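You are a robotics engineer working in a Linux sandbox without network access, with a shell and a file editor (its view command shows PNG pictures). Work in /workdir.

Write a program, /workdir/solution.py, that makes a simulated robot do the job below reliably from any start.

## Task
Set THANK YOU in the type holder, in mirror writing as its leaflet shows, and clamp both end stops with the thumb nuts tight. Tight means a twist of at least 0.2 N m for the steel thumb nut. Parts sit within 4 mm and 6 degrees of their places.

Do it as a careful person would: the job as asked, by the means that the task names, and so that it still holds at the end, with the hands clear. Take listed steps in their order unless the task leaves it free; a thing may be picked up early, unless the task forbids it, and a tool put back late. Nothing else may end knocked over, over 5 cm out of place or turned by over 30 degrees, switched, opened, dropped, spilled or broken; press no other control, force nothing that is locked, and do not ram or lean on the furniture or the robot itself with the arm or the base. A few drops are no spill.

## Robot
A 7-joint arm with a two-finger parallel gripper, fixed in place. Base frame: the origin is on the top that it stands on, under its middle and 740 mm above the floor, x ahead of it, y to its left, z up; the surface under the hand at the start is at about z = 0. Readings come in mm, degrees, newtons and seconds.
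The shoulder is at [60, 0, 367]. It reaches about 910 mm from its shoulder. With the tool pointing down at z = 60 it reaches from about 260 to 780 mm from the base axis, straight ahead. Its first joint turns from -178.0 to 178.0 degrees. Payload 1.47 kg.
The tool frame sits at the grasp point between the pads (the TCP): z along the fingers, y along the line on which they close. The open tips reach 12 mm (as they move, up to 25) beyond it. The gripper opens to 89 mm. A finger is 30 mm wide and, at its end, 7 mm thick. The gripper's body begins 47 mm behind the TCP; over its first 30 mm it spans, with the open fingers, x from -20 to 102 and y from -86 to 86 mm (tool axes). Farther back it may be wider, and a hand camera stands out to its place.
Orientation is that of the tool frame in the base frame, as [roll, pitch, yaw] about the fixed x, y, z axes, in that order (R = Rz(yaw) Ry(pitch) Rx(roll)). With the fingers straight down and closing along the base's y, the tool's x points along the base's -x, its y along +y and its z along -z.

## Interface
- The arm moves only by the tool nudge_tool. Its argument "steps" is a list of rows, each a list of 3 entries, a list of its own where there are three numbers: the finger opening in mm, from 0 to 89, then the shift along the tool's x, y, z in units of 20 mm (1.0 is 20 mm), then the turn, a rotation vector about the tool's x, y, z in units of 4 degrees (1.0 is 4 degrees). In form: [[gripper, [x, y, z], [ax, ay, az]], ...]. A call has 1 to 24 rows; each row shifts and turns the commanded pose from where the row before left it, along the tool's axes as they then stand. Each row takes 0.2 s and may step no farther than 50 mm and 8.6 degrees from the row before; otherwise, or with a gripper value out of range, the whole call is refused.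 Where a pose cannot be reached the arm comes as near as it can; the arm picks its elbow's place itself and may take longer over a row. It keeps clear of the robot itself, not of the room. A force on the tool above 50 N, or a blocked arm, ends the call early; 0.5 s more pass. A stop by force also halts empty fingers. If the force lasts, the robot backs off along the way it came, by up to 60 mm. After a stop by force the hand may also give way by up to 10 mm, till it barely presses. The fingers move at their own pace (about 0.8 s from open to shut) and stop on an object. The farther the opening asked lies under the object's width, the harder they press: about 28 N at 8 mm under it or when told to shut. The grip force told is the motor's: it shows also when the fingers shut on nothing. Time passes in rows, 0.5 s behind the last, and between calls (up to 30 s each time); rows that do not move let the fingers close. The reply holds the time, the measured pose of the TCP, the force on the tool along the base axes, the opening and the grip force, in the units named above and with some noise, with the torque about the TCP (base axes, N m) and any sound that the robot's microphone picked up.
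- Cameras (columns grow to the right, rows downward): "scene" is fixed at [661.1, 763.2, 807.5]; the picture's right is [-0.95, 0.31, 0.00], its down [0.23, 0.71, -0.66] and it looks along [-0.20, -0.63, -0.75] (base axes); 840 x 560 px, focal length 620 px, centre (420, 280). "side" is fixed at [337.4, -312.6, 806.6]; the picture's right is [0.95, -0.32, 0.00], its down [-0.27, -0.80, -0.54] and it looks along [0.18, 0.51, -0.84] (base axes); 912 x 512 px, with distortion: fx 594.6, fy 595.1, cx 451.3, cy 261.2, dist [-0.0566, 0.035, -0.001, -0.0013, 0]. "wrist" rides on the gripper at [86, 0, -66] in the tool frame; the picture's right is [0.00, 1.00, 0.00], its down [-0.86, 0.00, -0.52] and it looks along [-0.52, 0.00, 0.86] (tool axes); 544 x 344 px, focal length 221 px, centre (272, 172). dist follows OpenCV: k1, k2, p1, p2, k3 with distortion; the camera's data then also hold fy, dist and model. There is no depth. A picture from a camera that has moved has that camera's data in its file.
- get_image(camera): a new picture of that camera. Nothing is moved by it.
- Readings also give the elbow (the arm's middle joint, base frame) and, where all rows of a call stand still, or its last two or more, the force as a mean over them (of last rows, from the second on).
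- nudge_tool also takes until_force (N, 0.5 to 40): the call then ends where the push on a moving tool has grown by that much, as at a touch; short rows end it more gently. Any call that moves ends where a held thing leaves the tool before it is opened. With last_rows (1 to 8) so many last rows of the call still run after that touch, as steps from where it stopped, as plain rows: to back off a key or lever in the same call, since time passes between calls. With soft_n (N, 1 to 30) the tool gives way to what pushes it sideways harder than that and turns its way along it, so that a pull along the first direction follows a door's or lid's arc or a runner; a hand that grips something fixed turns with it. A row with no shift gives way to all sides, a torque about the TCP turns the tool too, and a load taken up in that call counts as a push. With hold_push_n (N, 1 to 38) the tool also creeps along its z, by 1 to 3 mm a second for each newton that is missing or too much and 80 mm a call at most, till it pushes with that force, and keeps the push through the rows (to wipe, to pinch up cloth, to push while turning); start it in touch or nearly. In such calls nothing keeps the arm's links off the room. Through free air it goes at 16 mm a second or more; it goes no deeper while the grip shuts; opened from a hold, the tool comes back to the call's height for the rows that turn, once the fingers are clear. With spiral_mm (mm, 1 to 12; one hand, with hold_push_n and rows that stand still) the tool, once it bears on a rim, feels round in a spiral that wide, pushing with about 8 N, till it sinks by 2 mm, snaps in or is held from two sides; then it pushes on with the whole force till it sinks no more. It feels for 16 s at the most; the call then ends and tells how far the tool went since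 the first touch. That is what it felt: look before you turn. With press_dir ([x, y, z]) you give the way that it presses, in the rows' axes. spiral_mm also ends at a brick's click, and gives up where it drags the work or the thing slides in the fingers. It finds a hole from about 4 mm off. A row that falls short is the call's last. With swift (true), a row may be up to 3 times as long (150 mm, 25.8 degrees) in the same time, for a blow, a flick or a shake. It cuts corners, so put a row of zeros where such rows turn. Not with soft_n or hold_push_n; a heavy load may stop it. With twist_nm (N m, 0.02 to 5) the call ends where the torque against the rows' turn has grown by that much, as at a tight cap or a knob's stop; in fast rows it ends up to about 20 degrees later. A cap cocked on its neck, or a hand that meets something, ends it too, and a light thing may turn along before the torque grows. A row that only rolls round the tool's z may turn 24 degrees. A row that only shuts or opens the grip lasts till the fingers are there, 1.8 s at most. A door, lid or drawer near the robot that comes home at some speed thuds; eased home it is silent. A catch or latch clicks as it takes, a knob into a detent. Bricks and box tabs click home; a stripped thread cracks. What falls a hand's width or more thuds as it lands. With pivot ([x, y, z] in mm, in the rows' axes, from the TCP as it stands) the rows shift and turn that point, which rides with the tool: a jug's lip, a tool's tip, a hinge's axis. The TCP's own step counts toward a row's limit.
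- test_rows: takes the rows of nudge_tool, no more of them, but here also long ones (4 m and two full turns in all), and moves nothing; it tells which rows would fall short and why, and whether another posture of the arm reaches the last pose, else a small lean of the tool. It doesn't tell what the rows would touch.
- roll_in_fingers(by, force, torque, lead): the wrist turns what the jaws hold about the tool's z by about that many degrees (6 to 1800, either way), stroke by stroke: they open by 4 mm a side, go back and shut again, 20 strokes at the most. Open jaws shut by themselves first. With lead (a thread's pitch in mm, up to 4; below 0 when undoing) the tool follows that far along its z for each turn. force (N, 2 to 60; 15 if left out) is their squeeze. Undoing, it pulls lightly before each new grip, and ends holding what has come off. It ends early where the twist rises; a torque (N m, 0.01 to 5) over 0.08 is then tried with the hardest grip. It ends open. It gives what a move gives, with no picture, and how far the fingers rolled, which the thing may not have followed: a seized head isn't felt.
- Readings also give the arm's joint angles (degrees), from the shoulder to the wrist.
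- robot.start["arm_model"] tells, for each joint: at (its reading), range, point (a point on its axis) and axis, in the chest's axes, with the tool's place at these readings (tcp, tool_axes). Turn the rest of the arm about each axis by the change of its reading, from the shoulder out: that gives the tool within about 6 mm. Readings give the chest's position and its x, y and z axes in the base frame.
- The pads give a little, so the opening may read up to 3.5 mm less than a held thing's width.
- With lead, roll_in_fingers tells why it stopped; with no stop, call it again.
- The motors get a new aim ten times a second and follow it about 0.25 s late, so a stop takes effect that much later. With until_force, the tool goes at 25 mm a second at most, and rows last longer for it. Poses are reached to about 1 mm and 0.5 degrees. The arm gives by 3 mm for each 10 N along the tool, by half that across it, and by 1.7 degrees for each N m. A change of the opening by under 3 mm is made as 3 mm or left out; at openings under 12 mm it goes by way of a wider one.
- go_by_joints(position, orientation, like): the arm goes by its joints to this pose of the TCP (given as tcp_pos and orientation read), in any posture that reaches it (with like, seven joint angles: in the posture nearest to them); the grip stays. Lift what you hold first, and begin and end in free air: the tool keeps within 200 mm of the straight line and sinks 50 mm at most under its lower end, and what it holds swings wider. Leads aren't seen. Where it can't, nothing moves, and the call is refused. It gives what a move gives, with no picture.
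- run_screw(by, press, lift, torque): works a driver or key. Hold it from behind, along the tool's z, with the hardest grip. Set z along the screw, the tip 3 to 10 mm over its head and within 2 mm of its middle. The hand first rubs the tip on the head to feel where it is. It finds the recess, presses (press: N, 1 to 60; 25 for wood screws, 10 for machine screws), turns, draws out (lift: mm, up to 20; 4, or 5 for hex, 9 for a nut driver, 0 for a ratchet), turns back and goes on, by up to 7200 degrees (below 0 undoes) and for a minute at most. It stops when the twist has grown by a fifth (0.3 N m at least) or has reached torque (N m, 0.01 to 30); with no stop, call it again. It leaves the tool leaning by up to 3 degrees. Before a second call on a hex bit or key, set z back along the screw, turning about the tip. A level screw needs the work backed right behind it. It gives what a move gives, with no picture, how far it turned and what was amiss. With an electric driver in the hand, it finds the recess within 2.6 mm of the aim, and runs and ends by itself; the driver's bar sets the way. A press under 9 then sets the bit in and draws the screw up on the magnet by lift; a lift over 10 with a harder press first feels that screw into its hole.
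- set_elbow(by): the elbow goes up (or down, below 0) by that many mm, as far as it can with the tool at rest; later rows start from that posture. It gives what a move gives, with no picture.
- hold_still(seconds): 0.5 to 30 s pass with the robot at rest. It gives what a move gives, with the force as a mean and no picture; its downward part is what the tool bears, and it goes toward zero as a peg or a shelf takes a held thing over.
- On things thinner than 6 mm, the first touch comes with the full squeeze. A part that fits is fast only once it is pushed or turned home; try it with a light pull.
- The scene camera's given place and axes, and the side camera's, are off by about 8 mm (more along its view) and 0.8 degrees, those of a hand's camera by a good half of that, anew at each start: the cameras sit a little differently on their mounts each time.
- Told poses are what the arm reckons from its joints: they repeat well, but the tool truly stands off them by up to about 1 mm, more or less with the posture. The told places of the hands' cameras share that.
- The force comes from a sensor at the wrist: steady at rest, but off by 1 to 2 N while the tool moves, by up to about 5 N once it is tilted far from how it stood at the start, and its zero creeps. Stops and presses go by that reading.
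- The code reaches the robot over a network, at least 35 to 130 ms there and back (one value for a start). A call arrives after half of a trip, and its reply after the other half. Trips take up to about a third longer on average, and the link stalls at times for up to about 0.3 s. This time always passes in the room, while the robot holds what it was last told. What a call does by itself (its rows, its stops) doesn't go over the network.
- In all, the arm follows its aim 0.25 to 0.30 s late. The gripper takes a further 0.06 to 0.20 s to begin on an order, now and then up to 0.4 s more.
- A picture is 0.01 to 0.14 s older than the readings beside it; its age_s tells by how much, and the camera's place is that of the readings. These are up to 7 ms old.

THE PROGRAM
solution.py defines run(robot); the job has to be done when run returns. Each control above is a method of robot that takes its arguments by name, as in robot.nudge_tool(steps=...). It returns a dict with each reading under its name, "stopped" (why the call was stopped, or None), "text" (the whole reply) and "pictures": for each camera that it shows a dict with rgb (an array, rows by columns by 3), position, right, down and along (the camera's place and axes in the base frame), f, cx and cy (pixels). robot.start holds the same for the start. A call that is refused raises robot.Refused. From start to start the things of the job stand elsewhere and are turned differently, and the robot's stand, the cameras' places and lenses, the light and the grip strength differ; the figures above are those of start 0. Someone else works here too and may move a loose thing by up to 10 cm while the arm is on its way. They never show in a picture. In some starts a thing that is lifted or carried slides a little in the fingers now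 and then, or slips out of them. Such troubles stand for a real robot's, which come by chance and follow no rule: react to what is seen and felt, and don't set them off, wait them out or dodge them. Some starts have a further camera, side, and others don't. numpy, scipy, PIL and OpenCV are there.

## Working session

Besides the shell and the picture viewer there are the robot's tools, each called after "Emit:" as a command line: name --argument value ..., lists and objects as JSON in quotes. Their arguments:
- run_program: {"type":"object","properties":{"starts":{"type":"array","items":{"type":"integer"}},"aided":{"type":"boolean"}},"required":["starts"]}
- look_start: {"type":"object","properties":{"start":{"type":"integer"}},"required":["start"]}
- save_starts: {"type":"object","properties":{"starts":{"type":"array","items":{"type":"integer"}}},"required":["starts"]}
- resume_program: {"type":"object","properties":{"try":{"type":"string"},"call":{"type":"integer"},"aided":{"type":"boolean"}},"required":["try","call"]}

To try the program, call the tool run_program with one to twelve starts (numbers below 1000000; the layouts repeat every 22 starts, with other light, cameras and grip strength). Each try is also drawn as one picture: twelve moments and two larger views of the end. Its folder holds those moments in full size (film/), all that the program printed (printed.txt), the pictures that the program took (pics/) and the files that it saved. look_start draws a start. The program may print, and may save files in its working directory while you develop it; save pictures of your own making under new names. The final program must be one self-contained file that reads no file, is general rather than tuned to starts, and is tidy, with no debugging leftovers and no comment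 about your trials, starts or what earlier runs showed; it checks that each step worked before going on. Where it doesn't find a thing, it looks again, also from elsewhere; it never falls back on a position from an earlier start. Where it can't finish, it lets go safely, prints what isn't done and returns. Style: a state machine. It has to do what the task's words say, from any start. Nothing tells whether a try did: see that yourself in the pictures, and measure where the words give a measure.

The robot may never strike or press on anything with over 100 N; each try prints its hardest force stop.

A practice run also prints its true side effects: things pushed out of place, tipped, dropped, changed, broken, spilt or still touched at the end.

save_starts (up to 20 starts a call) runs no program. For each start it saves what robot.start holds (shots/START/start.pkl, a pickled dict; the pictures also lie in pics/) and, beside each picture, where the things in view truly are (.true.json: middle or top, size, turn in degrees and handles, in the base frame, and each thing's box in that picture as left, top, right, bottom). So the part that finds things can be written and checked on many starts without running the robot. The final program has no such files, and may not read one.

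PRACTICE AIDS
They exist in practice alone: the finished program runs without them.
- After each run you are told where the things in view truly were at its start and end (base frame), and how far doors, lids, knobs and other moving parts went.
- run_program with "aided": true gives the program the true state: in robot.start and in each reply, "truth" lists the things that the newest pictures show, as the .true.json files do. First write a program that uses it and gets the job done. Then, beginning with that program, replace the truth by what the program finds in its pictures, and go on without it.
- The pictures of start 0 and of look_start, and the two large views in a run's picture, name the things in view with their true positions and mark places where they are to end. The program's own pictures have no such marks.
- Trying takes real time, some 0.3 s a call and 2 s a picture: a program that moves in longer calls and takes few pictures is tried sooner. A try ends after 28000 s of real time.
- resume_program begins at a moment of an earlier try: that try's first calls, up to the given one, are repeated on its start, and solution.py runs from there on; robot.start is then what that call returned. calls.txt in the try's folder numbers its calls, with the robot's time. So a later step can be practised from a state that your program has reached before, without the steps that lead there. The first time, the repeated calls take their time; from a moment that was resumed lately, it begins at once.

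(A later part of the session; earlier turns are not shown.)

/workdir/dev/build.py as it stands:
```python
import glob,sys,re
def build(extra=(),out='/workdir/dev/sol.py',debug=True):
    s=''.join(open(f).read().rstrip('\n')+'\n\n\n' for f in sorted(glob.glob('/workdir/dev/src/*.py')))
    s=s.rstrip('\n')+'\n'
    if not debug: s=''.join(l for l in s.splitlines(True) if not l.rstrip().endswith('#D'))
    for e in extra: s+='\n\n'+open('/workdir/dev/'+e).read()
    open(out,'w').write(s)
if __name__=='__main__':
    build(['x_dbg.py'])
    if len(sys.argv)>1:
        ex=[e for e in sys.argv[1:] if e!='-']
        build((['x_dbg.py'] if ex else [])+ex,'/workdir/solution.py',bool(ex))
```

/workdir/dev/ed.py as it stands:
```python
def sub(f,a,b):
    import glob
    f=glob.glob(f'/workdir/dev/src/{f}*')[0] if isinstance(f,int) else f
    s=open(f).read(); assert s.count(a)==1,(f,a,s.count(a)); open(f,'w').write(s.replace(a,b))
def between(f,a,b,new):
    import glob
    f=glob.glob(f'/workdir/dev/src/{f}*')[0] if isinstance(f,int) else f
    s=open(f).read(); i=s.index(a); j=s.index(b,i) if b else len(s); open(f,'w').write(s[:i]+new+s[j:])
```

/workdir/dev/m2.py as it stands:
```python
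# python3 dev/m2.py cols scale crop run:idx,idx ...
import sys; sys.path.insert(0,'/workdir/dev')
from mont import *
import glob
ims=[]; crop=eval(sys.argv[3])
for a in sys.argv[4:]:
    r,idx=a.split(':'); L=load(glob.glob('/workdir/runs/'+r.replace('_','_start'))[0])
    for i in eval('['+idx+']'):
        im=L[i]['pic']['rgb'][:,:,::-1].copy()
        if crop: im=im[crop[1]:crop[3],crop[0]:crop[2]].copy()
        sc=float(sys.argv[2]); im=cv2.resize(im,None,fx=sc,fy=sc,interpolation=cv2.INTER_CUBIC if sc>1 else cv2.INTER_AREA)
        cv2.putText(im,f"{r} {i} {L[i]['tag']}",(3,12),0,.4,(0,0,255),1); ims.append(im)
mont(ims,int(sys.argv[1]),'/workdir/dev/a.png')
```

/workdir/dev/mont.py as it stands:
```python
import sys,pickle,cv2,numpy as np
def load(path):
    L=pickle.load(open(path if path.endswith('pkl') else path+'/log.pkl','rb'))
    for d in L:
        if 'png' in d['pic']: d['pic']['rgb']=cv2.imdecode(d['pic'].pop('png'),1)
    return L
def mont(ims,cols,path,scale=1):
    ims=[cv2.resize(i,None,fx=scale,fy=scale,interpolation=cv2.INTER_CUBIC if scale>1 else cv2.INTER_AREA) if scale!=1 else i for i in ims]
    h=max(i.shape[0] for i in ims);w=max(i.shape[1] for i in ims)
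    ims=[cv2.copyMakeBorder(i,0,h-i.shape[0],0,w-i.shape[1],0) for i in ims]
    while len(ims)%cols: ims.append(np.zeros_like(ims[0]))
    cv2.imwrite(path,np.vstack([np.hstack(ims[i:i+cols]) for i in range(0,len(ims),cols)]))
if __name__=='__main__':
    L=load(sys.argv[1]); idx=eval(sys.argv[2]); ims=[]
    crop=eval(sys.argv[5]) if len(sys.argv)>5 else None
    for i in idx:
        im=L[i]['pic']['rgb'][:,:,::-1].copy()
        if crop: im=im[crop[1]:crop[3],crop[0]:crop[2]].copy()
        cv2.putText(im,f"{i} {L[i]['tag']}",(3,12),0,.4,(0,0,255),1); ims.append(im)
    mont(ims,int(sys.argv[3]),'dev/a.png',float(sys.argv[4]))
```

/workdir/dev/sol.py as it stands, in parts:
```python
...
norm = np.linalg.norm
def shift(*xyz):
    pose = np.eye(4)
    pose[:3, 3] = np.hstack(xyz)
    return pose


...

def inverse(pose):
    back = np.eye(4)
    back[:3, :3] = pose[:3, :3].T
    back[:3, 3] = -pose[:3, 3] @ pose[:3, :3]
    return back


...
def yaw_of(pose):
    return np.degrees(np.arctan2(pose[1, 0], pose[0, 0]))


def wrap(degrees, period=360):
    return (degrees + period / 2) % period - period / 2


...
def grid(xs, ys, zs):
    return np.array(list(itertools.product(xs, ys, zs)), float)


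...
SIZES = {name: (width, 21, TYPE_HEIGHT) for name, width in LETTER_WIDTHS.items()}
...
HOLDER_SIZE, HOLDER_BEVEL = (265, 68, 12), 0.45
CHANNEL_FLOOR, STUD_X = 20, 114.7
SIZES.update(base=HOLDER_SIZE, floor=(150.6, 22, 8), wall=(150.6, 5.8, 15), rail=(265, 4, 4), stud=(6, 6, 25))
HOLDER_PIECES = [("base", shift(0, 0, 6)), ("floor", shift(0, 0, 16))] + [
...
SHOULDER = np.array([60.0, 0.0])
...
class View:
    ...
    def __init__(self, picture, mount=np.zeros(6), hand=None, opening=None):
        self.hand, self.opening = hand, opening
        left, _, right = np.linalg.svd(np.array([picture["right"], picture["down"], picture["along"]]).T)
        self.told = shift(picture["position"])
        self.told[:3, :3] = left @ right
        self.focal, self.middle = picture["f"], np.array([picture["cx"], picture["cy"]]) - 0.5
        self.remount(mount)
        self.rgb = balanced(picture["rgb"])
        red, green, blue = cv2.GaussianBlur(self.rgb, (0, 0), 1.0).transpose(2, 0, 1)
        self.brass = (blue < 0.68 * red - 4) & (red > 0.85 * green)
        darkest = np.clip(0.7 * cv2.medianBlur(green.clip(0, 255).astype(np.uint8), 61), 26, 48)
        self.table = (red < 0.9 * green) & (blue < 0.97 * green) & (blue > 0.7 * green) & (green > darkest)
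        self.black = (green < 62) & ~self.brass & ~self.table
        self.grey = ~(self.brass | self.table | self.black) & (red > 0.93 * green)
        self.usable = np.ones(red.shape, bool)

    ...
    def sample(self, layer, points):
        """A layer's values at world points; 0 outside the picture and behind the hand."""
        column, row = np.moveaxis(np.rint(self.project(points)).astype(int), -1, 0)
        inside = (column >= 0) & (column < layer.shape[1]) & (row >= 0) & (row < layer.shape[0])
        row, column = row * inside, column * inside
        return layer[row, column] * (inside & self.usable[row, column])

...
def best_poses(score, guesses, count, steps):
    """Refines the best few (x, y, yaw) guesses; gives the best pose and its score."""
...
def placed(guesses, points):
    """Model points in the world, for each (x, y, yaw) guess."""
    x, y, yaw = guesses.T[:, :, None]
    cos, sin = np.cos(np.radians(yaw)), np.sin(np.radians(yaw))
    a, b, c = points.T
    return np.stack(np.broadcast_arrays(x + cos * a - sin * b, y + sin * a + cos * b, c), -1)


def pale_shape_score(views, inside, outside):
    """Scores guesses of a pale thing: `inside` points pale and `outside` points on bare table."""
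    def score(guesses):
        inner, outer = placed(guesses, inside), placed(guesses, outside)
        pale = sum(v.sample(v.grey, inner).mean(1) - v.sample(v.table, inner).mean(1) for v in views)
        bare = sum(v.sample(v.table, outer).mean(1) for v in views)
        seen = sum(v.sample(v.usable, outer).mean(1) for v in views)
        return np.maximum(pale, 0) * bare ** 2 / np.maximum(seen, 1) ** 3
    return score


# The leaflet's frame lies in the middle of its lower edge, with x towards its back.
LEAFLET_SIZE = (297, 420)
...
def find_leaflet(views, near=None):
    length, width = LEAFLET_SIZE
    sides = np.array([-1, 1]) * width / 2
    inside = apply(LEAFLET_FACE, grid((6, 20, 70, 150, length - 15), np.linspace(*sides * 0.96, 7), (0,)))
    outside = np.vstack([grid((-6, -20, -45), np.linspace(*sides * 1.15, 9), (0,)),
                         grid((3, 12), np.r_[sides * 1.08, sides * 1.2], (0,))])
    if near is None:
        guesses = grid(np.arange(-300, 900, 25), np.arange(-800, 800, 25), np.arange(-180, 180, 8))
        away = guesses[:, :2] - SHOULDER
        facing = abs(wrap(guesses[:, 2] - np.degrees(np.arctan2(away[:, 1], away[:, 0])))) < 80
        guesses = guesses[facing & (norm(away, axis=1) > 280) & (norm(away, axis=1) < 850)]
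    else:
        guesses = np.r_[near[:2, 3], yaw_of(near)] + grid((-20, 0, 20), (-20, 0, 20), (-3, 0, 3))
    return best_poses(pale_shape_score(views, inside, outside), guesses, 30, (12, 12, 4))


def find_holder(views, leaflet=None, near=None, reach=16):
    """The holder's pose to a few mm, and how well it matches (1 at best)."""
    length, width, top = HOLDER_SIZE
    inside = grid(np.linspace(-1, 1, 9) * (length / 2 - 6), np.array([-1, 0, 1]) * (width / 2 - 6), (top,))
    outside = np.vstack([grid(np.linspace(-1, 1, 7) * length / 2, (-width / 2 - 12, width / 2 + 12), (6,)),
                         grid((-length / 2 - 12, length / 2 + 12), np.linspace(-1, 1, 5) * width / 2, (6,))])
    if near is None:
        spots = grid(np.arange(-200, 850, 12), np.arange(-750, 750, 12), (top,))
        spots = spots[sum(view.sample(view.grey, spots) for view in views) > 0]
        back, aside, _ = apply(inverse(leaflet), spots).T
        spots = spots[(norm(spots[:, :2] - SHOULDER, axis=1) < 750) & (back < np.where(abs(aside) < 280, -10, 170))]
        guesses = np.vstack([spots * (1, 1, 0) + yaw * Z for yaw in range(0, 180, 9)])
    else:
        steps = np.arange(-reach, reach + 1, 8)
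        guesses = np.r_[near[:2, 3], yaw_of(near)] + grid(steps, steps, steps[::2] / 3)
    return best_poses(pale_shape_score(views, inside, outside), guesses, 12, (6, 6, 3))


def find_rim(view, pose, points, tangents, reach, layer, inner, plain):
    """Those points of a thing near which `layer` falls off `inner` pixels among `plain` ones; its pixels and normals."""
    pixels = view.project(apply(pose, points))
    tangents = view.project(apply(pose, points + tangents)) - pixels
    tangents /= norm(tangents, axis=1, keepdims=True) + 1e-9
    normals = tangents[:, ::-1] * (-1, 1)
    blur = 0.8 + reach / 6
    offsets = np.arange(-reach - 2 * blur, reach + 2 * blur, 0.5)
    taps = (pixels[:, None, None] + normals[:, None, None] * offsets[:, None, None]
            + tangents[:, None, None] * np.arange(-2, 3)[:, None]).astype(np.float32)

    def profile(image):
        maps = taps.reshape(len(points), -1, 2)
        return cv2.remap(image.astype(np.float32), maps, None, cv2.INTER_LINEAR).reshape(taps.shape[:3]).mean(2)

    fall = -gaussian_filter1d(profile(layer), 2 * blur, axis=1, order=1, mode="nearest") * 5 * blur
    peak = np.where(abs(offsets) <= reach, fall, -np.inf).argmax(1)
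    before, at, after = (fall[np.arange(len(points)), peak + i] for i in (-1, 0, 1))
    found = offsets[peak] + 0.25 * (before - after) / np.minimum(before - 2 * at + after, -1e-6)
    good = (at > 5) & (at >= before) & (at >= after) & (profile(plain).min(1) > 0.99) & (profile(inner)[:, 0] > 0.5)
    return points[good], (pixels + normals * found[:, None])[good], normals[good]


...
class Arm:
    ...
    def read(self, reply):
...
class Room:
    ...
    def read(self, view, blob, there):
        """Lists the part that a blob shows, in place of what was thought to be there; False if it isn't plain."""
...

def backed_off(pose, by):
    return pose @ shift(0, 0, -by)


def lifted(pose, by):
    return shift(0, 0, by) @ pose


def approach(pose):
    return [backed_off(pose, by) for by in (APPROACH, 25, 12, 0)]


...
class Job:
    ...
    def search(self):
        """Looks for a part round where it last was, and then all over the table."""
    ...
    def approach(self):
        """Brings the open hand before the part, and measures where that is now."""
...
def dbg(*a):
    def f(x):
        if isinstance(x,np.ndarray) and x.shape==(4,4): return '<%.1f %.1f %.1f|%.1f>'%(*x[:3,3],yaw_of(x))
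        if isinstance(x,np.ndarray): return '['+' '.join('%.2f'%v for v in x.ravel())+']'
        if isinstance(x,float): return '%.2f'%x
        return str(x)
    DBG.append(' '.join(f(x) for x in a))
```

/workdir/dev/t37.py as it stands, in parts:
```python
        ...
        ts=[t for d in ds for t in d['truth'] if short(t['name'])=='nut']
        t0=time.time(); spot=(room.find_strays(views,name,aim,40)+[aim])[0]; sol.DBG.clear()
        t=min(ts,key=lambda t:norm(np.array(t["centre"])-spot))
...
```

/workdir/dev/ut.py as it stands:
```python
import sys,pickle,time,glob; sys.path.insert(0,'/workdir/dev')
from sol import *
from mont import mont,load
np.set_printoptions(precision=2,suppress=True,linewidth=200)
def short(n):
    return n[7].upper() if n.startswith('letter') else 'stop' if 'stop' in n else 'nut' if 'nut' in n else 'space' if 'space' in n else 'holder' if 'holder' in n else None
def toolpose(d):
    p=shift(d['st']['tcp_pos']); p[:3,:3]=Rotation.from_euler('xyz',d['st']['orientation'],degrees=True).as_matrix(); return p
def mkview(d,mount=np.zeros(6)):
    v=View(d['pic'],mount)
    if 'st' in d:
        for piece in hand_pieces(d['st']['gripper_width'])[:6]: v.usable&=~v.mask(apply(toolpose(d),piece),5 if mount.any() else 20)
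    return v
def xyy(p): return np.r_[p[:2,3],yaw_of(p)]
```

```bash
cd /workdir/dev; ps aux --sort=-%cpu | head -5 | cut -c1-150; sed -i 's/^        t0=time.time(); spot/        if not ts: continue\n        t0=time.time(); spot/' t37.py; timeout 550 python3 t37.py 026_0 026_15 026_4 033_45 033_47 033_56 033_57 036_64 > o1.txt 2>&1; cat o0.txt o1.txt
```

```text
USER       PID %CPU %MEM    VSZ   RSS TTY      STAT START   TIME COMMAND
root         1  0.3  0.3  66088 13804 ?        S<Ll 01:28   1:52 /process_api --firecracker-init --addr 0.0.0.0:2024 --max-ws-buffer-size 32768 --bloc
root      6301  0.3  0.0      0     0 ?        I    08:46   0:25 [kdamond.0]
037_62 94 score 0.57 flipped 0.64 err [1.1 0.9 0. ] axis [-1.    0.03  0.  ] true tilt 90 t 21.1
037_62 102 score 0.56 flipped 0.63 err [ 1.  -0.2  0. ] axis [-1.   -0.02  0.  ] true tilt 90 t 19.6
037_62 108 score 0.55 flipped 0.56 err [-1.8 -0.3  0. ] axis [ 1.    0.04 -0.  ] true tilt 90 t 18.9
037_62 114 score 0.57 flipped 0.59 err [ 0.9 -0.8  0. ] axis [-1.   -0.04  0.  ] true tilt 90 t 19.5
037_62 120 score 0.58 flipped 0.59 err [ 1.3 -0.6  0. ] axis [-1.   -0.05  0.  ] true tilt 90 t 19.9
037_62 126 score 0.53 flipped 0.53 err [ 1.  -0.1  0. ] axis [-1.   -0.04  0.  ] true tilt 90 t 19.5
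037_62 132 score 0.56 flipped 0.56 err [ 1.3 -0.1  0. ] axis [-1.   -0.04  0.  ] true tilt 90 t 20.7
033_45 102 score 0.24 flipped 0.45 err [-1.   0.3 -0.5] axis [0. 0. 1.] true tilt 0 t 19.1
033_45 108 score 0.44 flipped 0.53 err [-0.6  0.4 -0.5] axis [-0.  0.  1.] true tilt 0 t 17.6
033_47 91 score 0.37 flipped 0.50 err [-0.7  0.4 -0.5] axis [0. 0. 1.] true tilt 0 t 17.2
033_56 82 score 0.41 flipped 0.52 err [-0.3  0.4 -0.5] axis [0. 0. 1.] true tilt 0 t 17.4
033_57 111 score 0.41 flipped 0.54 err [-0.9  0.1 -0.5] axis [0. 0. 1.] true tilt 0 t 18.4
036_64 93 score 0.19 flipped 0.42 err [-0.9  0.3 -1.3] axis [0.01 0.01 1.  ] true tilt 0 t 19.1
```

```bash
cd /workdir; pkill -f t37.py; python3 dev/build.py x_tap.py
```

```text
(no output)
```

Emit:
run_program --starts '[62]' --aided true

```text
start 62: the program ran to its end; ended at 887 s after 609 calls; force stops 0; side effects: none; picture: runs/038_start62/film.png
truly, at the start (base frame, mm): type holder middle [143.0, 324.0, 19.0], turned -49.0 degrees; letter t type middle [53.0, 525.0, 12.0], turned 81.0 degrees; letter h type middle [276.0, 29.0, 12.0], turned -120.0 degrees; letter a type middle [-15.0, 617.0, 12.0], turned -51.0 degrees; letter n type middle [299.0, 204.0, 12.0], turned 79.0 degrees; letter k type middle [239.0, 638.0, 12.0], turned -145.0 degrees; brass space middle [336.0, 81.0, 10.0], turned 106.0 degrees; letter y type middle [256.0, 500.0, 12.0], turned 69.0 degrees; letter o type middle [259.0, -32.0, 12.0], turned 90.0 degrees; letter u type middle [326.0, 607.0, 12.0], turned -141.0 degrees; black end stop middle [306.0, 353.0, 8.0], turned -154.0 degrees; black end stop middle [155.0, 109.0, 8.0], turned -135.0 degrees; steel thumb nut middle [382.0, 276.0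, 7.0], turned 140.0 degrees; steel thumb nut middle [261.0, 83.0, 7.0], turned -89.0 degrees; type leaflet middle [525.0, 329.0, 133.0], turned -90.0 degrees; letter e type middle [220.0, 565.0, 12.0], turned -87.0 degrees
truly, at the end (base frame, mm): type holder middle [143.0, 324.0, 19.0], turned -49.0 degrees; letter t type middle [98.0, 377.0, 32.0], turned 131.0 degrees; letter h type middle [109.0, 364.0, 32.0], turned 131.0 degrees; letter a type middle [121.0, 350.0, 32.0], turned 131.0 degrees; letter n type middle [132.0, 337.0, 32.0], turned 131.0 degrees; letter k type middle [144.0, 323.0, 32.0], turned 131.0 degrees; brass space middle [154.0, 311.0, 30.0], turned -49.0 degrees; letter y type middle [164.0, 299.0, 32.0], turned 131.0 degrees; letter o type middle [460.0, -63.0, 11.0], turned 68.0 degrees; letter u type middle [326.0, 607.0, 12.0], turned -141.0 degrees; black end stop middle [306.0, 353.0, 8.0], turned -154.0 degrees; black end stop middle [155.0, 109.0, 8.0], turned -135.0 degrees; steel thumb nut middle [382.0, 276.0, 7.0], turned 140.0 degrees; steel thumb nut middle [261.0, 83.0, 7.0], turned -89.0 degrees; pick-off comb middle [357.0, -357.0, 23.0], turned -91.0 degrees; steel metering roller middle [286.0, -356.0, 27.0], turned 179.0 degrees
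Not done: O, U, stop, stop, nut, nut; the O was not found.
 be reached; 7 O was not found; 7 fingers shut on nothing in place; 7 O was not found; 7 O was not found; 7 O was not found; 7 O was not found; 7 O was not found; 7 O was not found; 7 O was not found; 7 O was not found; 7 O was not found; 7 O was not found; 7 O was not found; GIVE UP O was not found
```

```bash
cd /workdir; grep -n "" runs/038_start62/dbg.txt | awk -F: '$1>190' | grep -v ":choose\|:inspect" | cut -c1-190 | sed -n '/approach O/,$p' | head -90
```

```text
199:approach O <169.9 293.1 105.4|130.5>
200:  pic 51 call 184
201:  measured 0.23 <-0.0 0.3 0.0|-0.2> False 34.00 -15.00
202:take O <275.3 -32.8 79.3|-0.2>
203:! 7 the O lies awkwardly
204:set_down O <263.5 -32.6 75.7|-0.1>
205:  stopped nudge_tool stopped in row 20: the force on the tool changed by as much as [354.8, -27.5, 30.4] [-0.1, 0.2, 0.9]
206:  put <350.5 -25.0 11.5|-119.9> [-0.00 0.00 1.00]
207:examine O <365.3 -33.9 78.7|-29.9>
208:  pic 52 call 194
209:  pic 53 call 196
210:  pic 54 call 198
211:  stray [351.30 -26.59 12.00] 1.66
212:  stray [384.90 -48.19 50.00] 0.74
213:! examined O <350.0 -25.0 11.5|-120.4> [-0.00 -0.00 1.00] 0.22 3
215:  things stop[307, 352] E[220, 566] U[327, 607] nut[382, 276] V[150, 40] nut[262, 83] stop[155, 108] R[220, -20] O[350, -25]
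217:approach O <347.4 -13.5 90.2|-75.1>
218:  pic 55 call 201
219:  measured 0.20 <-0.1 -0.1 0.0|0.9> True 37.00 0
220:take O <346.6 -31.5 85.3|-120.6>
221:  pic 56 call 205
222:  gripped -0.30 0.25 [-0.45 0.23 -0.00]
223:  stopped nudge_tool stopped in row 4: the held thing left the tool; the commanded  [345.6, -31.3, 80.2] [-0.6, -0.3, 0.4]
224:lost O <345.6 -31.3 80.2|-119.5>
225:! 7 the O slipped out of the fingers
226:search O <345.1 -31.5 110.0|-119.4>
227:  pic 57 call 210
228:  pic 58 call 212
229:  pic 59 call 214
230:  pic 60 call 216
231:  pic 61 call 218
232:  pic 62 call 220
233:  pic 63 call 222
234:examine O <18.7 357.3 329.8|6.7>
235:! 7 the O was not found
237:  things stop[307, 352] E[220, 566] U[327, 607] nut[382, 276] V[150, 40] nut[262, 83] stop[155, 108] R[220, -20]
239:search O <18.7 357.3 329.8|6.7>
240:  pic 64 call 224
241:  pic 65 call 226
242:  pic 66 call 228
243:  pic 67 call 230
244:  pic 68 call 232
245:  pic 69 call 234
246:  pic 70 call 236
247:  stray [134.26 -285.88 18.00] 1.75
248:  stray [154.26 -235.88 32.00] 0.95
249:  stray [164.26 -175.88 50.00] 0.89
250:examine O <432.9 -191.9 329.9|62.9>
251:  pic 71 call 238
252:  pic 72 call 241
253:  pic 73 call 243
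254:! examined O <133.4 -284.4 18.5|173.8> [0.82 -0.42 -0.40] 0.71 3
255:examine O <124.9 -279.4 96.8|-31.9>
256:  pic 74 call 245
257:  pic 75 call 247
258:  pic 76 call 249
259:! examined O <145.8 -243.2 10.5|111.8> [-0.00 1.00 0.00] 0.95 3
260:examine O <161.8 -226.8 111.3|-126.7>
261:  pic 77 call 251
262:  pic 78 call 255
263:  pic 79 call 259
264:! examined O <163.2 -172.5 47.1|88.4> [-0.77 0.59 0.25] 0.78 3
265:examine O <170.5 -165.8 128.6|-121.8>
266:! 7 the O was not found
268:  things stop[307, 352] E[220, 566] U[327, 607] nut[382, 276] V[150, 40] nut[262, 83] stop[155, 108] R[220, -20]
270:search O <170.5 -165.8 128.6|-121.8>
271:  pic 80 call 262
272:  pic 81 call 264
273:  pic 82 call 266
274:  pic 83 call 268
275:  pic 84 call 270
276:  pic 85 call 272
277:  pic 86 call 274
278:examine O <486.5 -219.9 329.9|62.8>
279:! 7 the O was not found
281:  things stop[307, 352] E[220, 566] U[327, 607] nut[382, 276] V[150, 40] nut[262, 83] stop[155, 108] R[220, -20]
283:search O <486.5 -219.9 329.9|62.8>
284:  pic 87 call 277
285:  pic 88 call 279
286:  pic 89 call 281
287:  pic 90 call 283
288:  pic 91 call 285
289:  pic 92 call 287
290:  pic 93 call 289
291:examine O <380.3 -164.2 329.8|62.5>
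292:! 7 the O was not found
294:  look at <38.7 148.3 10.0|0.0> 1
296:  look at <38.7 148.3 10.0|0.0> 2
298:  look at <38.7 148.3 10.0|0.0> 3
300:  things stop[307, 352] E[220, 566] U[327, 607] nut[382, 276] V[150, 40] nut[262, 83] stop[155, 108] R[220, -20] None[39, 148]
```

```bash
cd /workdir; grep -n "" runs/038_start62/dbg.txt | awk -F: '$1>300' | grep "!\|take\|stopped" | cut -c1-150 | head -50; python3 dev/m2.py 2 1.3 None 038_62:56,57,58,62,63,64
```

```text
316:! examined O <122.2 -284.1 11.7|152.1> [0.79 0.31 -0.53] 0.76 3
321:! examined O <162.1 -269.8 55.5|82.3> [0.63 -0.61 -0.48] 0.69 3
323:! 7 the O was not found
342:! examined O <459.6 -34.6 55.1|-114.9> [0.63 0.58 0.52] 0.64 3
347:! examined O <475.9 -79.3 11.5|150.3> [0.00 0.00 1.00] 0.75 3
357:! 7 the O cannot be reached
371:! examined O <434.8 -754.5 32.9|-2.0> [0.84 -0.54 0.06] 0.73 1
375:! examined O <390.6 -808.8 102.7|-179.8> [-0.21 0.03 0.98] 0.60 1
376:! examined O <387.4 -776.8 124.6|-177.7> [-0.19 0.89 -0.41] 0.42 1
379:! 7 the O was not found
397:! examined O <129.3 -288.2 11.5|-91.3> [0.00 0.00 -1.00] 0.54 3
404:take O <81.1 -287.3 73.4|178.7>
405:! 7 the fingers shut on nothing in place of the O
415:! 7 the O was not found
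428:! 7 the O was not found
445:! examined O <145.8 -281.2 27.0|-148.1> [0.95 0.23 -0.21] 0.65 3
447:! 7 the O was not found
460:! 7 the O was not found
473:! 7 the O was not found
491:! examined O <135.4 -288.9 10.5|-3.4> [0.00 -1.00 0.00] 0.83 3
496:! examined O <175.4 -267.7 46.7|-1.5> [-0.73 0.40 0.56] 0.72 3
498:! 7 the O was not found
511:! 7 the O was not found
530:! 7 the O was not found
547:! examined O <147.9 -286.1 17.3|-157.4> [-0.33 0.31 -0.89] 0.70 3
549:! 7 the O was not found
566:! examined O <286.4 -255.8 11.5|42.8> [0.00 -0.00 1.00] 0.93 3
568:! 7 the O was not found
587:! 7 the O was not found
588:! GIVE UP the O was not found
```

View /workdir/dev/a.png

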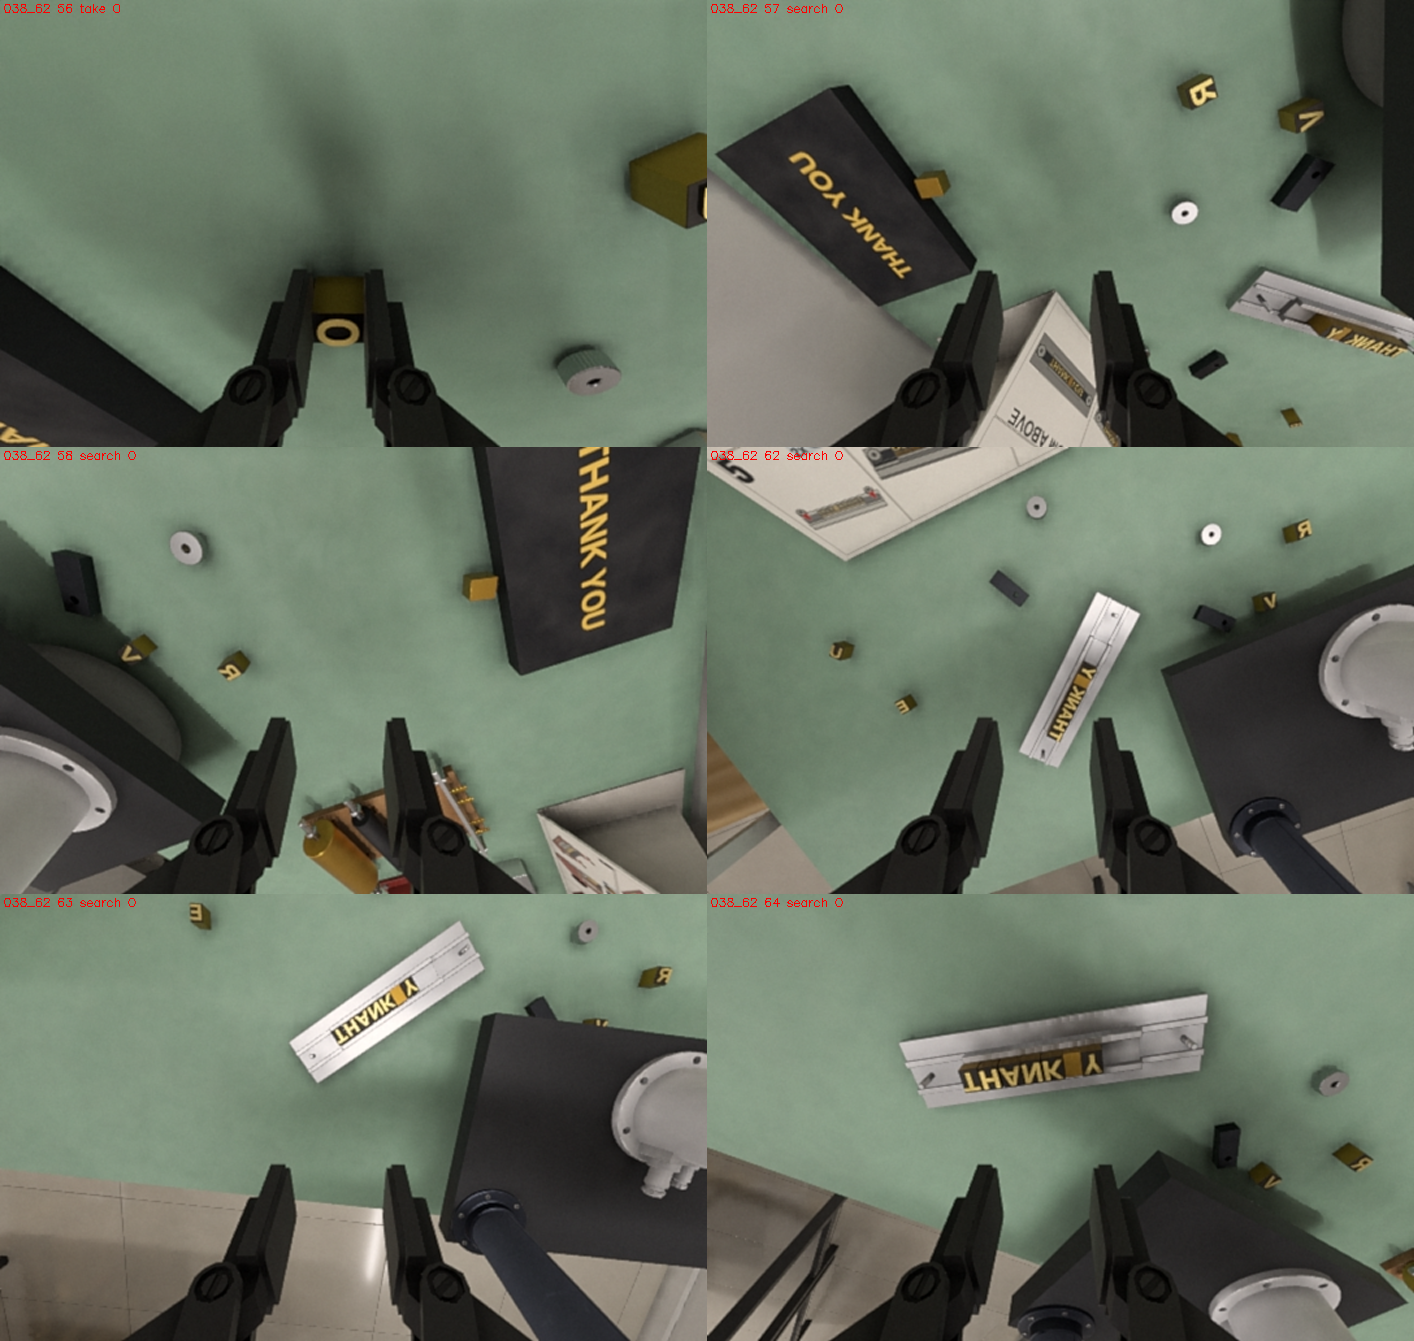

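```bash
cd /workdir; python3 - <<'E'
import glob,re,numpy as np,pickle,json
out=[]
for f in sorted(glob.glob('runs/0[23]*/dbg.txt')):
    t=open(f).read()
    if 'DROP' in t: continue
    for m in re.finditer(r'\n(\w+) \w+ <[^\n]*\n(?:  [^\n]*\n)*lost (\w+) <(\S+) (\S+) (\S+)\|(\S+)>',t):
        e=re.search(r'! examined \w+ <(\S+) (\S+) (\S+)\|\S+> \[(.*)\] (0\.[0-6]\d)',t[m.end():])
        if not e: continue
        d=np.array([float(e[1])-float(m[3]),float(e[2])-float(m[4])]); a=(np.degrees(np.arctan2(d[1],d[0]))-float(m[6])+180)%360-180
        out.append(f"{m[1][:4]}:{m[2]} d{np.hypot(*d):.0f} a{a:.0f} z{float(m[5]):.0f}")
print(len(out),'; '.join(out))
for k in range(22):
    T={}
    for f in glob.glob(f'shots/{k}/pics/*.true.json'):
        j=json.load(open(f)); j=j if isinstance(j,list) else j.get('things',j)
        for t in j: T[t['name']+str(t.get('centre'))[:4]]=t
    P=np.array([t['centre'][:2] for n,t in T.items() if any(w in n for w in('letter','stop','nut','space'))])
    o=[(t['name'][:12],t['centre'][:2],round(np.linalg.norm(P-t['centre'][:2],axis=1).min())) for n,t in T.items() if not any(w in n for w in('letter','stop','nut','space','type'))]
    print(k,[x for x in o if 'proof' in x[0]],sorted([x for x in o if 'proof' not in x[0]],key=lambda x:x[2])[:1])
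E
```

```text
43 carr:K d63 a59 z88; inse:T d5 a-5 z71; take:T d83 a142 z78; take:N d11 a110 z80; carr:H d116 a171 z82; carr:stop d72 a53 z82; carr:O d64 a-69 z81; carr:O d137 a45 z84; take:stop d6 a-167 z76; take:K d19 a176 z81; carr:Y d56 a-70 z115; carr:O d58 a-22 z83; take:U d39 a-10 z80; set_:nut d42 a-10 z70; carr:stop d206 a-146 z114; take:stop d10 a94 z76; take:stop d12 a9 z76; carr:N d28 a-174 z81; carr:O d104 a153 z85; take:stop d20 a-137 z76; carr:O d86 a64 z83; take:A d9 a9 z80; take:stop d8 a-143 z76; carr:A d29 a43 z83; take:K d87 a114 z80; carr:T d41 a-54 z86; take:H d24 a114 z80; set_:H d98 a-71 z105; take:H d5 a-175 z80; carr:O d10 a-45 z83; carr:A d43 a-97 z85; take:K d97 a55 z80; take:space d13 a-16 z80; set_:Y d72 a-127 z68; take:H d16 a179 z80; take:H d8 a133 z79; take:N d70 a110 z81; take:Y d134 a180 z100; take:O d12 a157 z75; take:A d11 a29 z80; carr:T d41 a-6 z90; take:nut d22 a88 z73; take:O d301 a-8 z80
0 [] []
1 [] []
2 [] []
3 [] []
4 [] []
5 [] []
6 [] []
7 [] []
8 [] []
9 [] [('stamped proo', [590.0, -70.0], 248)]
10 [] []
11 [] []
12 [] []
13 [] []
14 [] []
15 [] []
16 [] []
17 [] []
18 [] []
19 [] []
20 [] []
21 [] []
```

```bash
cd /workdir; python3 - <<'E'
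import glob,pickle,numpy as np,collections
T=collections.defaultdict(dict); P={}
for f in sorted(glob.glob('runs/0[123]*/log.pkl')):
    k=int(f.split('start')[1].split('/')[0])%22
    L=pickle.load(open(f,'rb'))
    if not L or not L[0].get('truth'): continue
    if L[0].get('tag','').startswith('survey'): P[k]=np.array([t['centre'][:2] for t in L[0]['truth'] if any(w in t['name'] for w in('letter','stop','nut','space'))])
    for d in L:
        for t in d['truth'] or []:
            if not any(w in t['name'] for w in('letter','end stop','thumb nut','space')): T[k].setdefault(t['name'],t)
for k in sorted(T):
    o=[(n[:14],[int(v) for v in t['centre'][:2]],int(t['yaw'])) for n,t in T[k].items()]
    print(k,[x for x in o if 'proof' in x[0] or 'type leaf' in x[0]],[x[:2] for x in o if 'proof' not in x[0] and 'type' not in x[0]][:2], 'y',P[k][:,1].min() if k in P else '',P[k][:,1].max() if k in P else '')
E
python3 - <<'E'
import sys; sys.path.insert(0,'/workdir/dev')
import cv2
from mont import mont
ims=[cv2.resize(cv2.imread(f),None,fx=.45,fy=.45,interpolation=cv2.INTER_AREA) for k in range(20) for f in __import__('glob').glob(f'/workdir/shots/{k}/pics/*scene.png')]
mont(ims,5,'/workdir/dev/a.png')
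E
```

```text
0 [('type leaflet', [705, -102], -133), ('stamped proof ', [474, -361], -141)] [('pick-off comb', [139, -429]), ('steel metering', [89, -379])] y -121.0 396.0
1 [('type leaflet', [561, 336], -89), ('stamped proof ', [590, -20], -96)] [('pick-off comb', [401, -305]), ('steel metering', [331, -305])] y 110.0 769.0
2 [('stamped proof ', [590, -20], -96), ('type leaflet', [564, 437], -88)] [('pick-off comb', [401, -305]), ('steel metering', [331, -305])] y 22.0 739.0
3 [('type leaflet', [498, 330], -92), ('stamped proof ', [540, -20], -96)] [('pick-off comb', [351, -305]), ('steel metering', [281, -305])] y 36.0 749.0
4 [('type leaflet', [262, -528], -179), ('stamped proof ', [-120, -590], 174)] [] y -454.0 -106.0
5 [('type leaflet', [620, -111], -139), ('stamped proof ', [332, -431], -141)] [('pick-off comb', [-2, -500])] y -290.0 348.0
6 [('type leaflet', [514, 405], -93), ('stamped proof ', [540, 30], -96)] [('pick-off comb', [351, -255]), ('steel metering', [281, -255])] y 132.0 724.0
7 [('type leaflet', [563, 221], -94), ('stamped proof ', [590, -120], -96)] [('pick-off comb', [401, -405]), ('steel metering', [331, -405])] y -122.0 702.0
8 [('type leaflet', [517, 427], -91), ('stamped proof ', [540, 30], -96)] [('pick-off comb', [351, -255]), ('steel metering', [281, -255])] y 30.0 749.0
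9 [('type leaflet', [570, 273], -89), ('stamped proof ', [590, -70], -96)] [('pick-off comb', [401, -355]), ('steel metering', [331, -355])] y -20.0 552.0
10 [('type leaflet', [569, 285], -88), ('stamped proof ', [590, -70], -96)] [('pick-off comb', [401, -355]), ('steel metering', [331, -355])] y 22.0 585.0
11 [('type leaflet', [628, -104], -136), ('stamped proof ', [332, -431], -141)] [('pick-off comb', [-2, -500])] y -201.0 334.0
12 [('type leaflet', [564, 374], -87), ('stamped proof ', [590, -70], -96)] [('pick-off comb', [401, -355])] y -69.0 662.0
13 [('type leaflet', [571, 285], -92), ('stamped proof ', [590, -70], -96)] [('pick-off comb', [401, -355]), ('steel metering', [331, -355])] y -15.0 707.0
14 [('type leaflet', [556, 309], -89), ('stamped proof ', [590, -120], -96)] [('pick-off comb', [401, -405])] y -65.0 668.0
15 [('type leaflet', [662, -139], -137), ('stamped proof ', [368, -467], -141)] [('pick-off comb', [33, -535]), ('steel metering', [-17, -485])] y -241.0 299.0
16 [('type leaflet', [559, 362], -90), ('stamped proof ', [590, -20], -96)] [('pick-off comb', [401, -305]), ('steel metering', [331, -305])] y 90.0 712.0
17 [('type leaflet', [520, 419], -88), ('stamped proof ', [540, 30], -96)] [('pick-off comb', [351, -255]), ('steel metering', [281, -255])] y 2.0 778.0
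18 [('type leaflet', [525, 329], -90), ('stamped proof ', [540, -70], -96)] [('pick-off comb', [351, -355]), ('rubber feed ro', [221, -355])] y -32.0 638.0
19 [('type leaflet', [682, -85], -139), ('stamped proof ', [403, -431], -141)] [('pick-off comb', [68, -500]), ('steel metering', [18, -450])] y -236.0 301.0
20 [('type leaflet', [499, 386], -87), ('stamped proof ', [540, -20], -96)] [('pick-off comb', [351, -305])] y 18.0 686.0
21 [('type leaflet', [564, 372], -88), ('stamped proof ', [590, -70], -96)] [('pick-off comb', [401, -355]), ('steel metering', [331, -355])] y -56.0 622.0
```

View /workdir/dev/a.png

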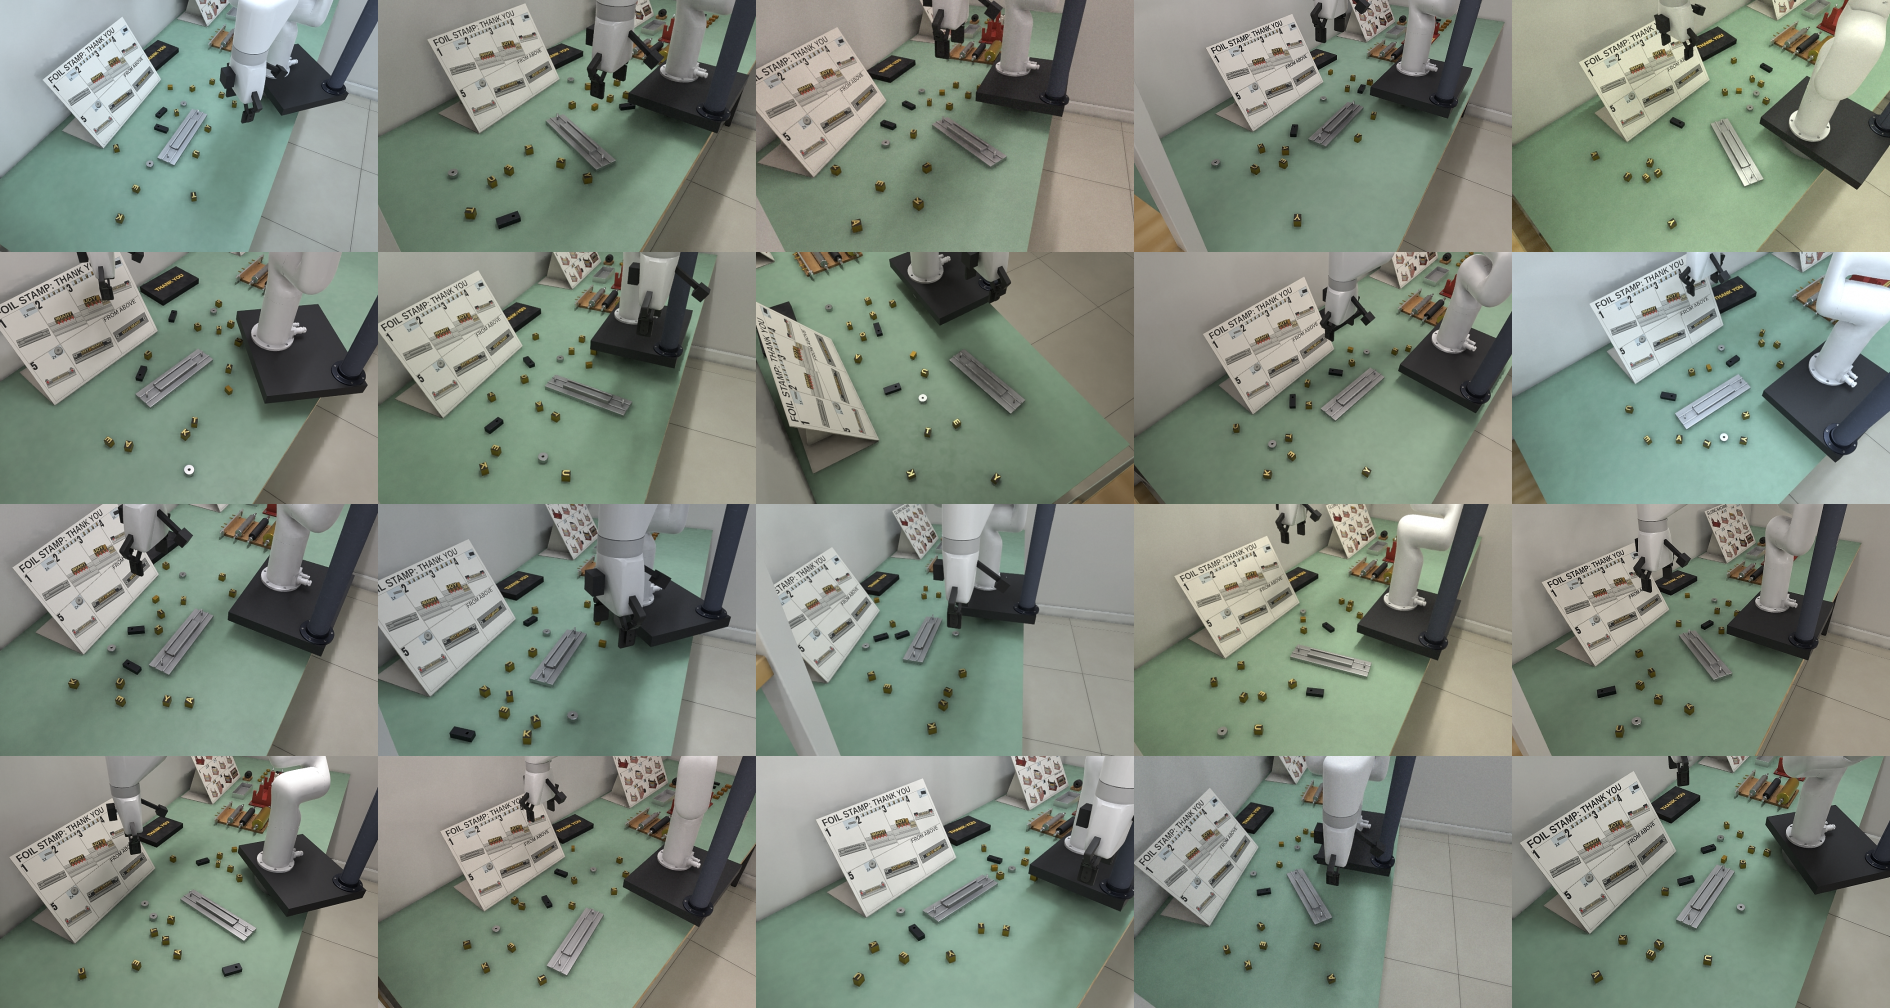

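```bash
cd /workdir/dev; python3 - <<'E'
from ed import *
sub(20,'''SIZES.update(base=HOLDER_SIZE''','''SIZES.update(lid=(200, 130, 25), lettering=(170, 36, 25))  # the stamped proof that lies beside the leaflet
SIZES.update(base=HOLDER_SIZE''')
sub(40,'''        self.grey = ~(self.brass''','''        self.dark = (green < 90) & ~self.brass & ~self.table
        self.grey = ~(self.brass''')
between(40,"def pale_shape_score(","# The leaflet's frame",'''def shape_score(views, kind, inside, outside):
    """Scores guesses of a thing: `inside` points on this kind of surface and `outside` points on bare table."""
    def score(guesses):
        inner, outer = placed(guesses, inside), placed(guesses, outside)
        filled = sum(v.sample(getattr(v, kind), inner).mean(1) - v.sample(v.table, inner).mean(1) for v in views)
        bare = sum(v.sample(v.table, outer).mean(1) for v in views)
        seen = sum(v.sample(v.usable, outer).mean(1) for v in views)
        return np.maximum(filled, 0) * bare ** 2 / np.maximum(seen, 1) ** 3
    return score


''')
sub(40,"best_poses(pale_shape_score(views, inside, outside), guesses, 30","best_poses(shape_score(views, \"grey\", inside, outside), guesses, 30")
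sub(40,"best_poses(pale_shape_score(views, inside, outside), guesses, 12","best_poses(shape_score(views, \"grey\", inside, outside), guesses, 12")
sub(40,'''def find_rim(view''','''def find_lid(views, near=None):
    """The pose of the black proof lid; None if the pictures don't show it."""
    length, width, height = SIZES["lid"]

    def rim(outs, levels):
        along = np.linspace(-0.95, 0.95, 9)
        unit = np.vstack([grid(along, (-1, 1), levels), grid((-1, 1), along, levels)])
        return np.vstack([unit * (length / 2 + out, width / 2 + out, 1) for out in outs])

    if near is None:
        spots = grid(np.arange(-300, 900, 15), np.arange(-800, 800, 15), (height,))
        dark = sum(view.sample(view.dark, spots) * 1.0 - view.sample(view.table, spots) for view in views) > 0
        spots = spots[dark & (norm(spots[:, :2] - SHOULDER, axis=1) > 380)]
        guesses = np.vstack([spots * (1, 1, 0) + yaw * Z for yaw in range(0, 180, 10)] + [np.zeros(3)])
        near, score = best_poses(shape_score(views, "dark", rim((-10,), (height,)), rim((30,), (0,))), guesses, 12, (8, 8, 4))
        if score < 0.3:
            return None
    score = shape_score(views, "dark", rim((-0.5, -1.5, -3, -6), (0, height)), rim((0.5, 1.5, 3, 6), (0, height)))
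    guesses = np.r_[near[:2, 3], yaw_of(near)] + grid((-8, 0, 8), (-8, 0, 8), (-4, 0, 4))
    return lifted(best_poses(score, guesses, 4, (3, 3, 1.5))[0], height / 2)


def find_rim(view''')
between(70,"def backed_off(pose, by):","def approach(pose):","")
sub(10,'''def inverse(pose):''','''def backed_off(pose, by):
    return pose @ shift(0, 0, -by)


def lifted(pose, by):
    return shift(0, 0, by) @ pose


def inverse(pose):''')
E
python3 build.py; cat > t39.py <<'E'
from ut import *
for f in sorted(glob.glob('/workdir/runs/03[3-8]*')):
    try: L=load(f)
    except Exception: continue
    m=L[-1]['mount']; ds=[d for d in L if d['cam']=='wrist' and d['tag'].split()[0] in('survey','calibrate')][:9]
    t=[t for d in L for t in d['truth'] or [] if 'proof' in t['name']]
    vs=[mkview(d,m) for d in ds]; t0=time.time(); p=find_lid(vs)
    print(f[-11:],None if p is None else ((p[:2,3]-t[0]['centre'][:2]).round(1),round(wrap(yaw_of(p)-t[0]['yaw'],180),1)) if t else '?','%.1fs'%(time.time()-t0),flush=True)
E
timeout 550 python3 t39.py
```

```text
Traceback (most recent call last):
  File "<stdin>", line 19, in <module>
  File "/workdir/dev/ed.py", line 4, in sub
    s=open(f).read(); assert s.count(a)==1,(f,a,s.count(a)); open(f,'w').write(s.replace(a,b))
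                             ^^^^^^^^^^^^^
AssertionError: ('/workdir/dev/src/40_view.py', 'best_poses(pale_shape_score(views, inside, outside), guesses, 12', 0)
Traceback (most recent call last):
  File "/workdir/dev/t39.py", line 7, in <module>
    vs=[mkview(d,m) for d in ds]; t0=time.time(); p=find_lid(vs)
                                                    ^^^^^^^^
NameError: name 'find_lid' is not defined. Did you mean: 'find_rim'?
```

```bash
cd /workdir/dev; grep -n "shape_score\|^def \|^# " src/40_view.py src/45_holder.py
```

```text
src/40_view.py:1:# ---------------------------------------------------------------- pictures
src/40_view.py:6:def balanced(rgb):
src/40_view.py:77:def best_poses(score, guesses, count, steps):
src/40_view.py:89:def placed(guesses, points):
src/40_view.py:97:def shape_score(views, kind, inside, outside):
src/40_view.py:108:# The leaflet's frame lies in the middle of its lower edge, with x towards its back.
src/40_view.py:113:def find_leaflet(views, near=None):
src/40_view.py:126:    return best_poses(shape_score(views, "grey", inside, outside), guesses, 30, (12, 12, 4))
src/45_holder.py:1:def find_holder(views, leaflet=None, near=None, reach=16):
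src/45_holder.py:16:    return best_poses(pale_shape_score(views, inside, outside), guesses, 12, (6, 6, 3))
src/45_holder.py:19:def find_rim(view, pose, points, tangents, reach, layer, inner, plain):
src/45_holder.py:42:def holder_rim(view, holder, reach):
src/45_holder.py:56:def finger_rim(view, reach):
src/45_holder.py:66:def rim_errors(view, pose, rim):
src/45_holder.py:71:def fit_holder(views, holder, reaches=(8, 3)):
src/45_holder.py:87:def calibrate(views, overviews, holder):
```

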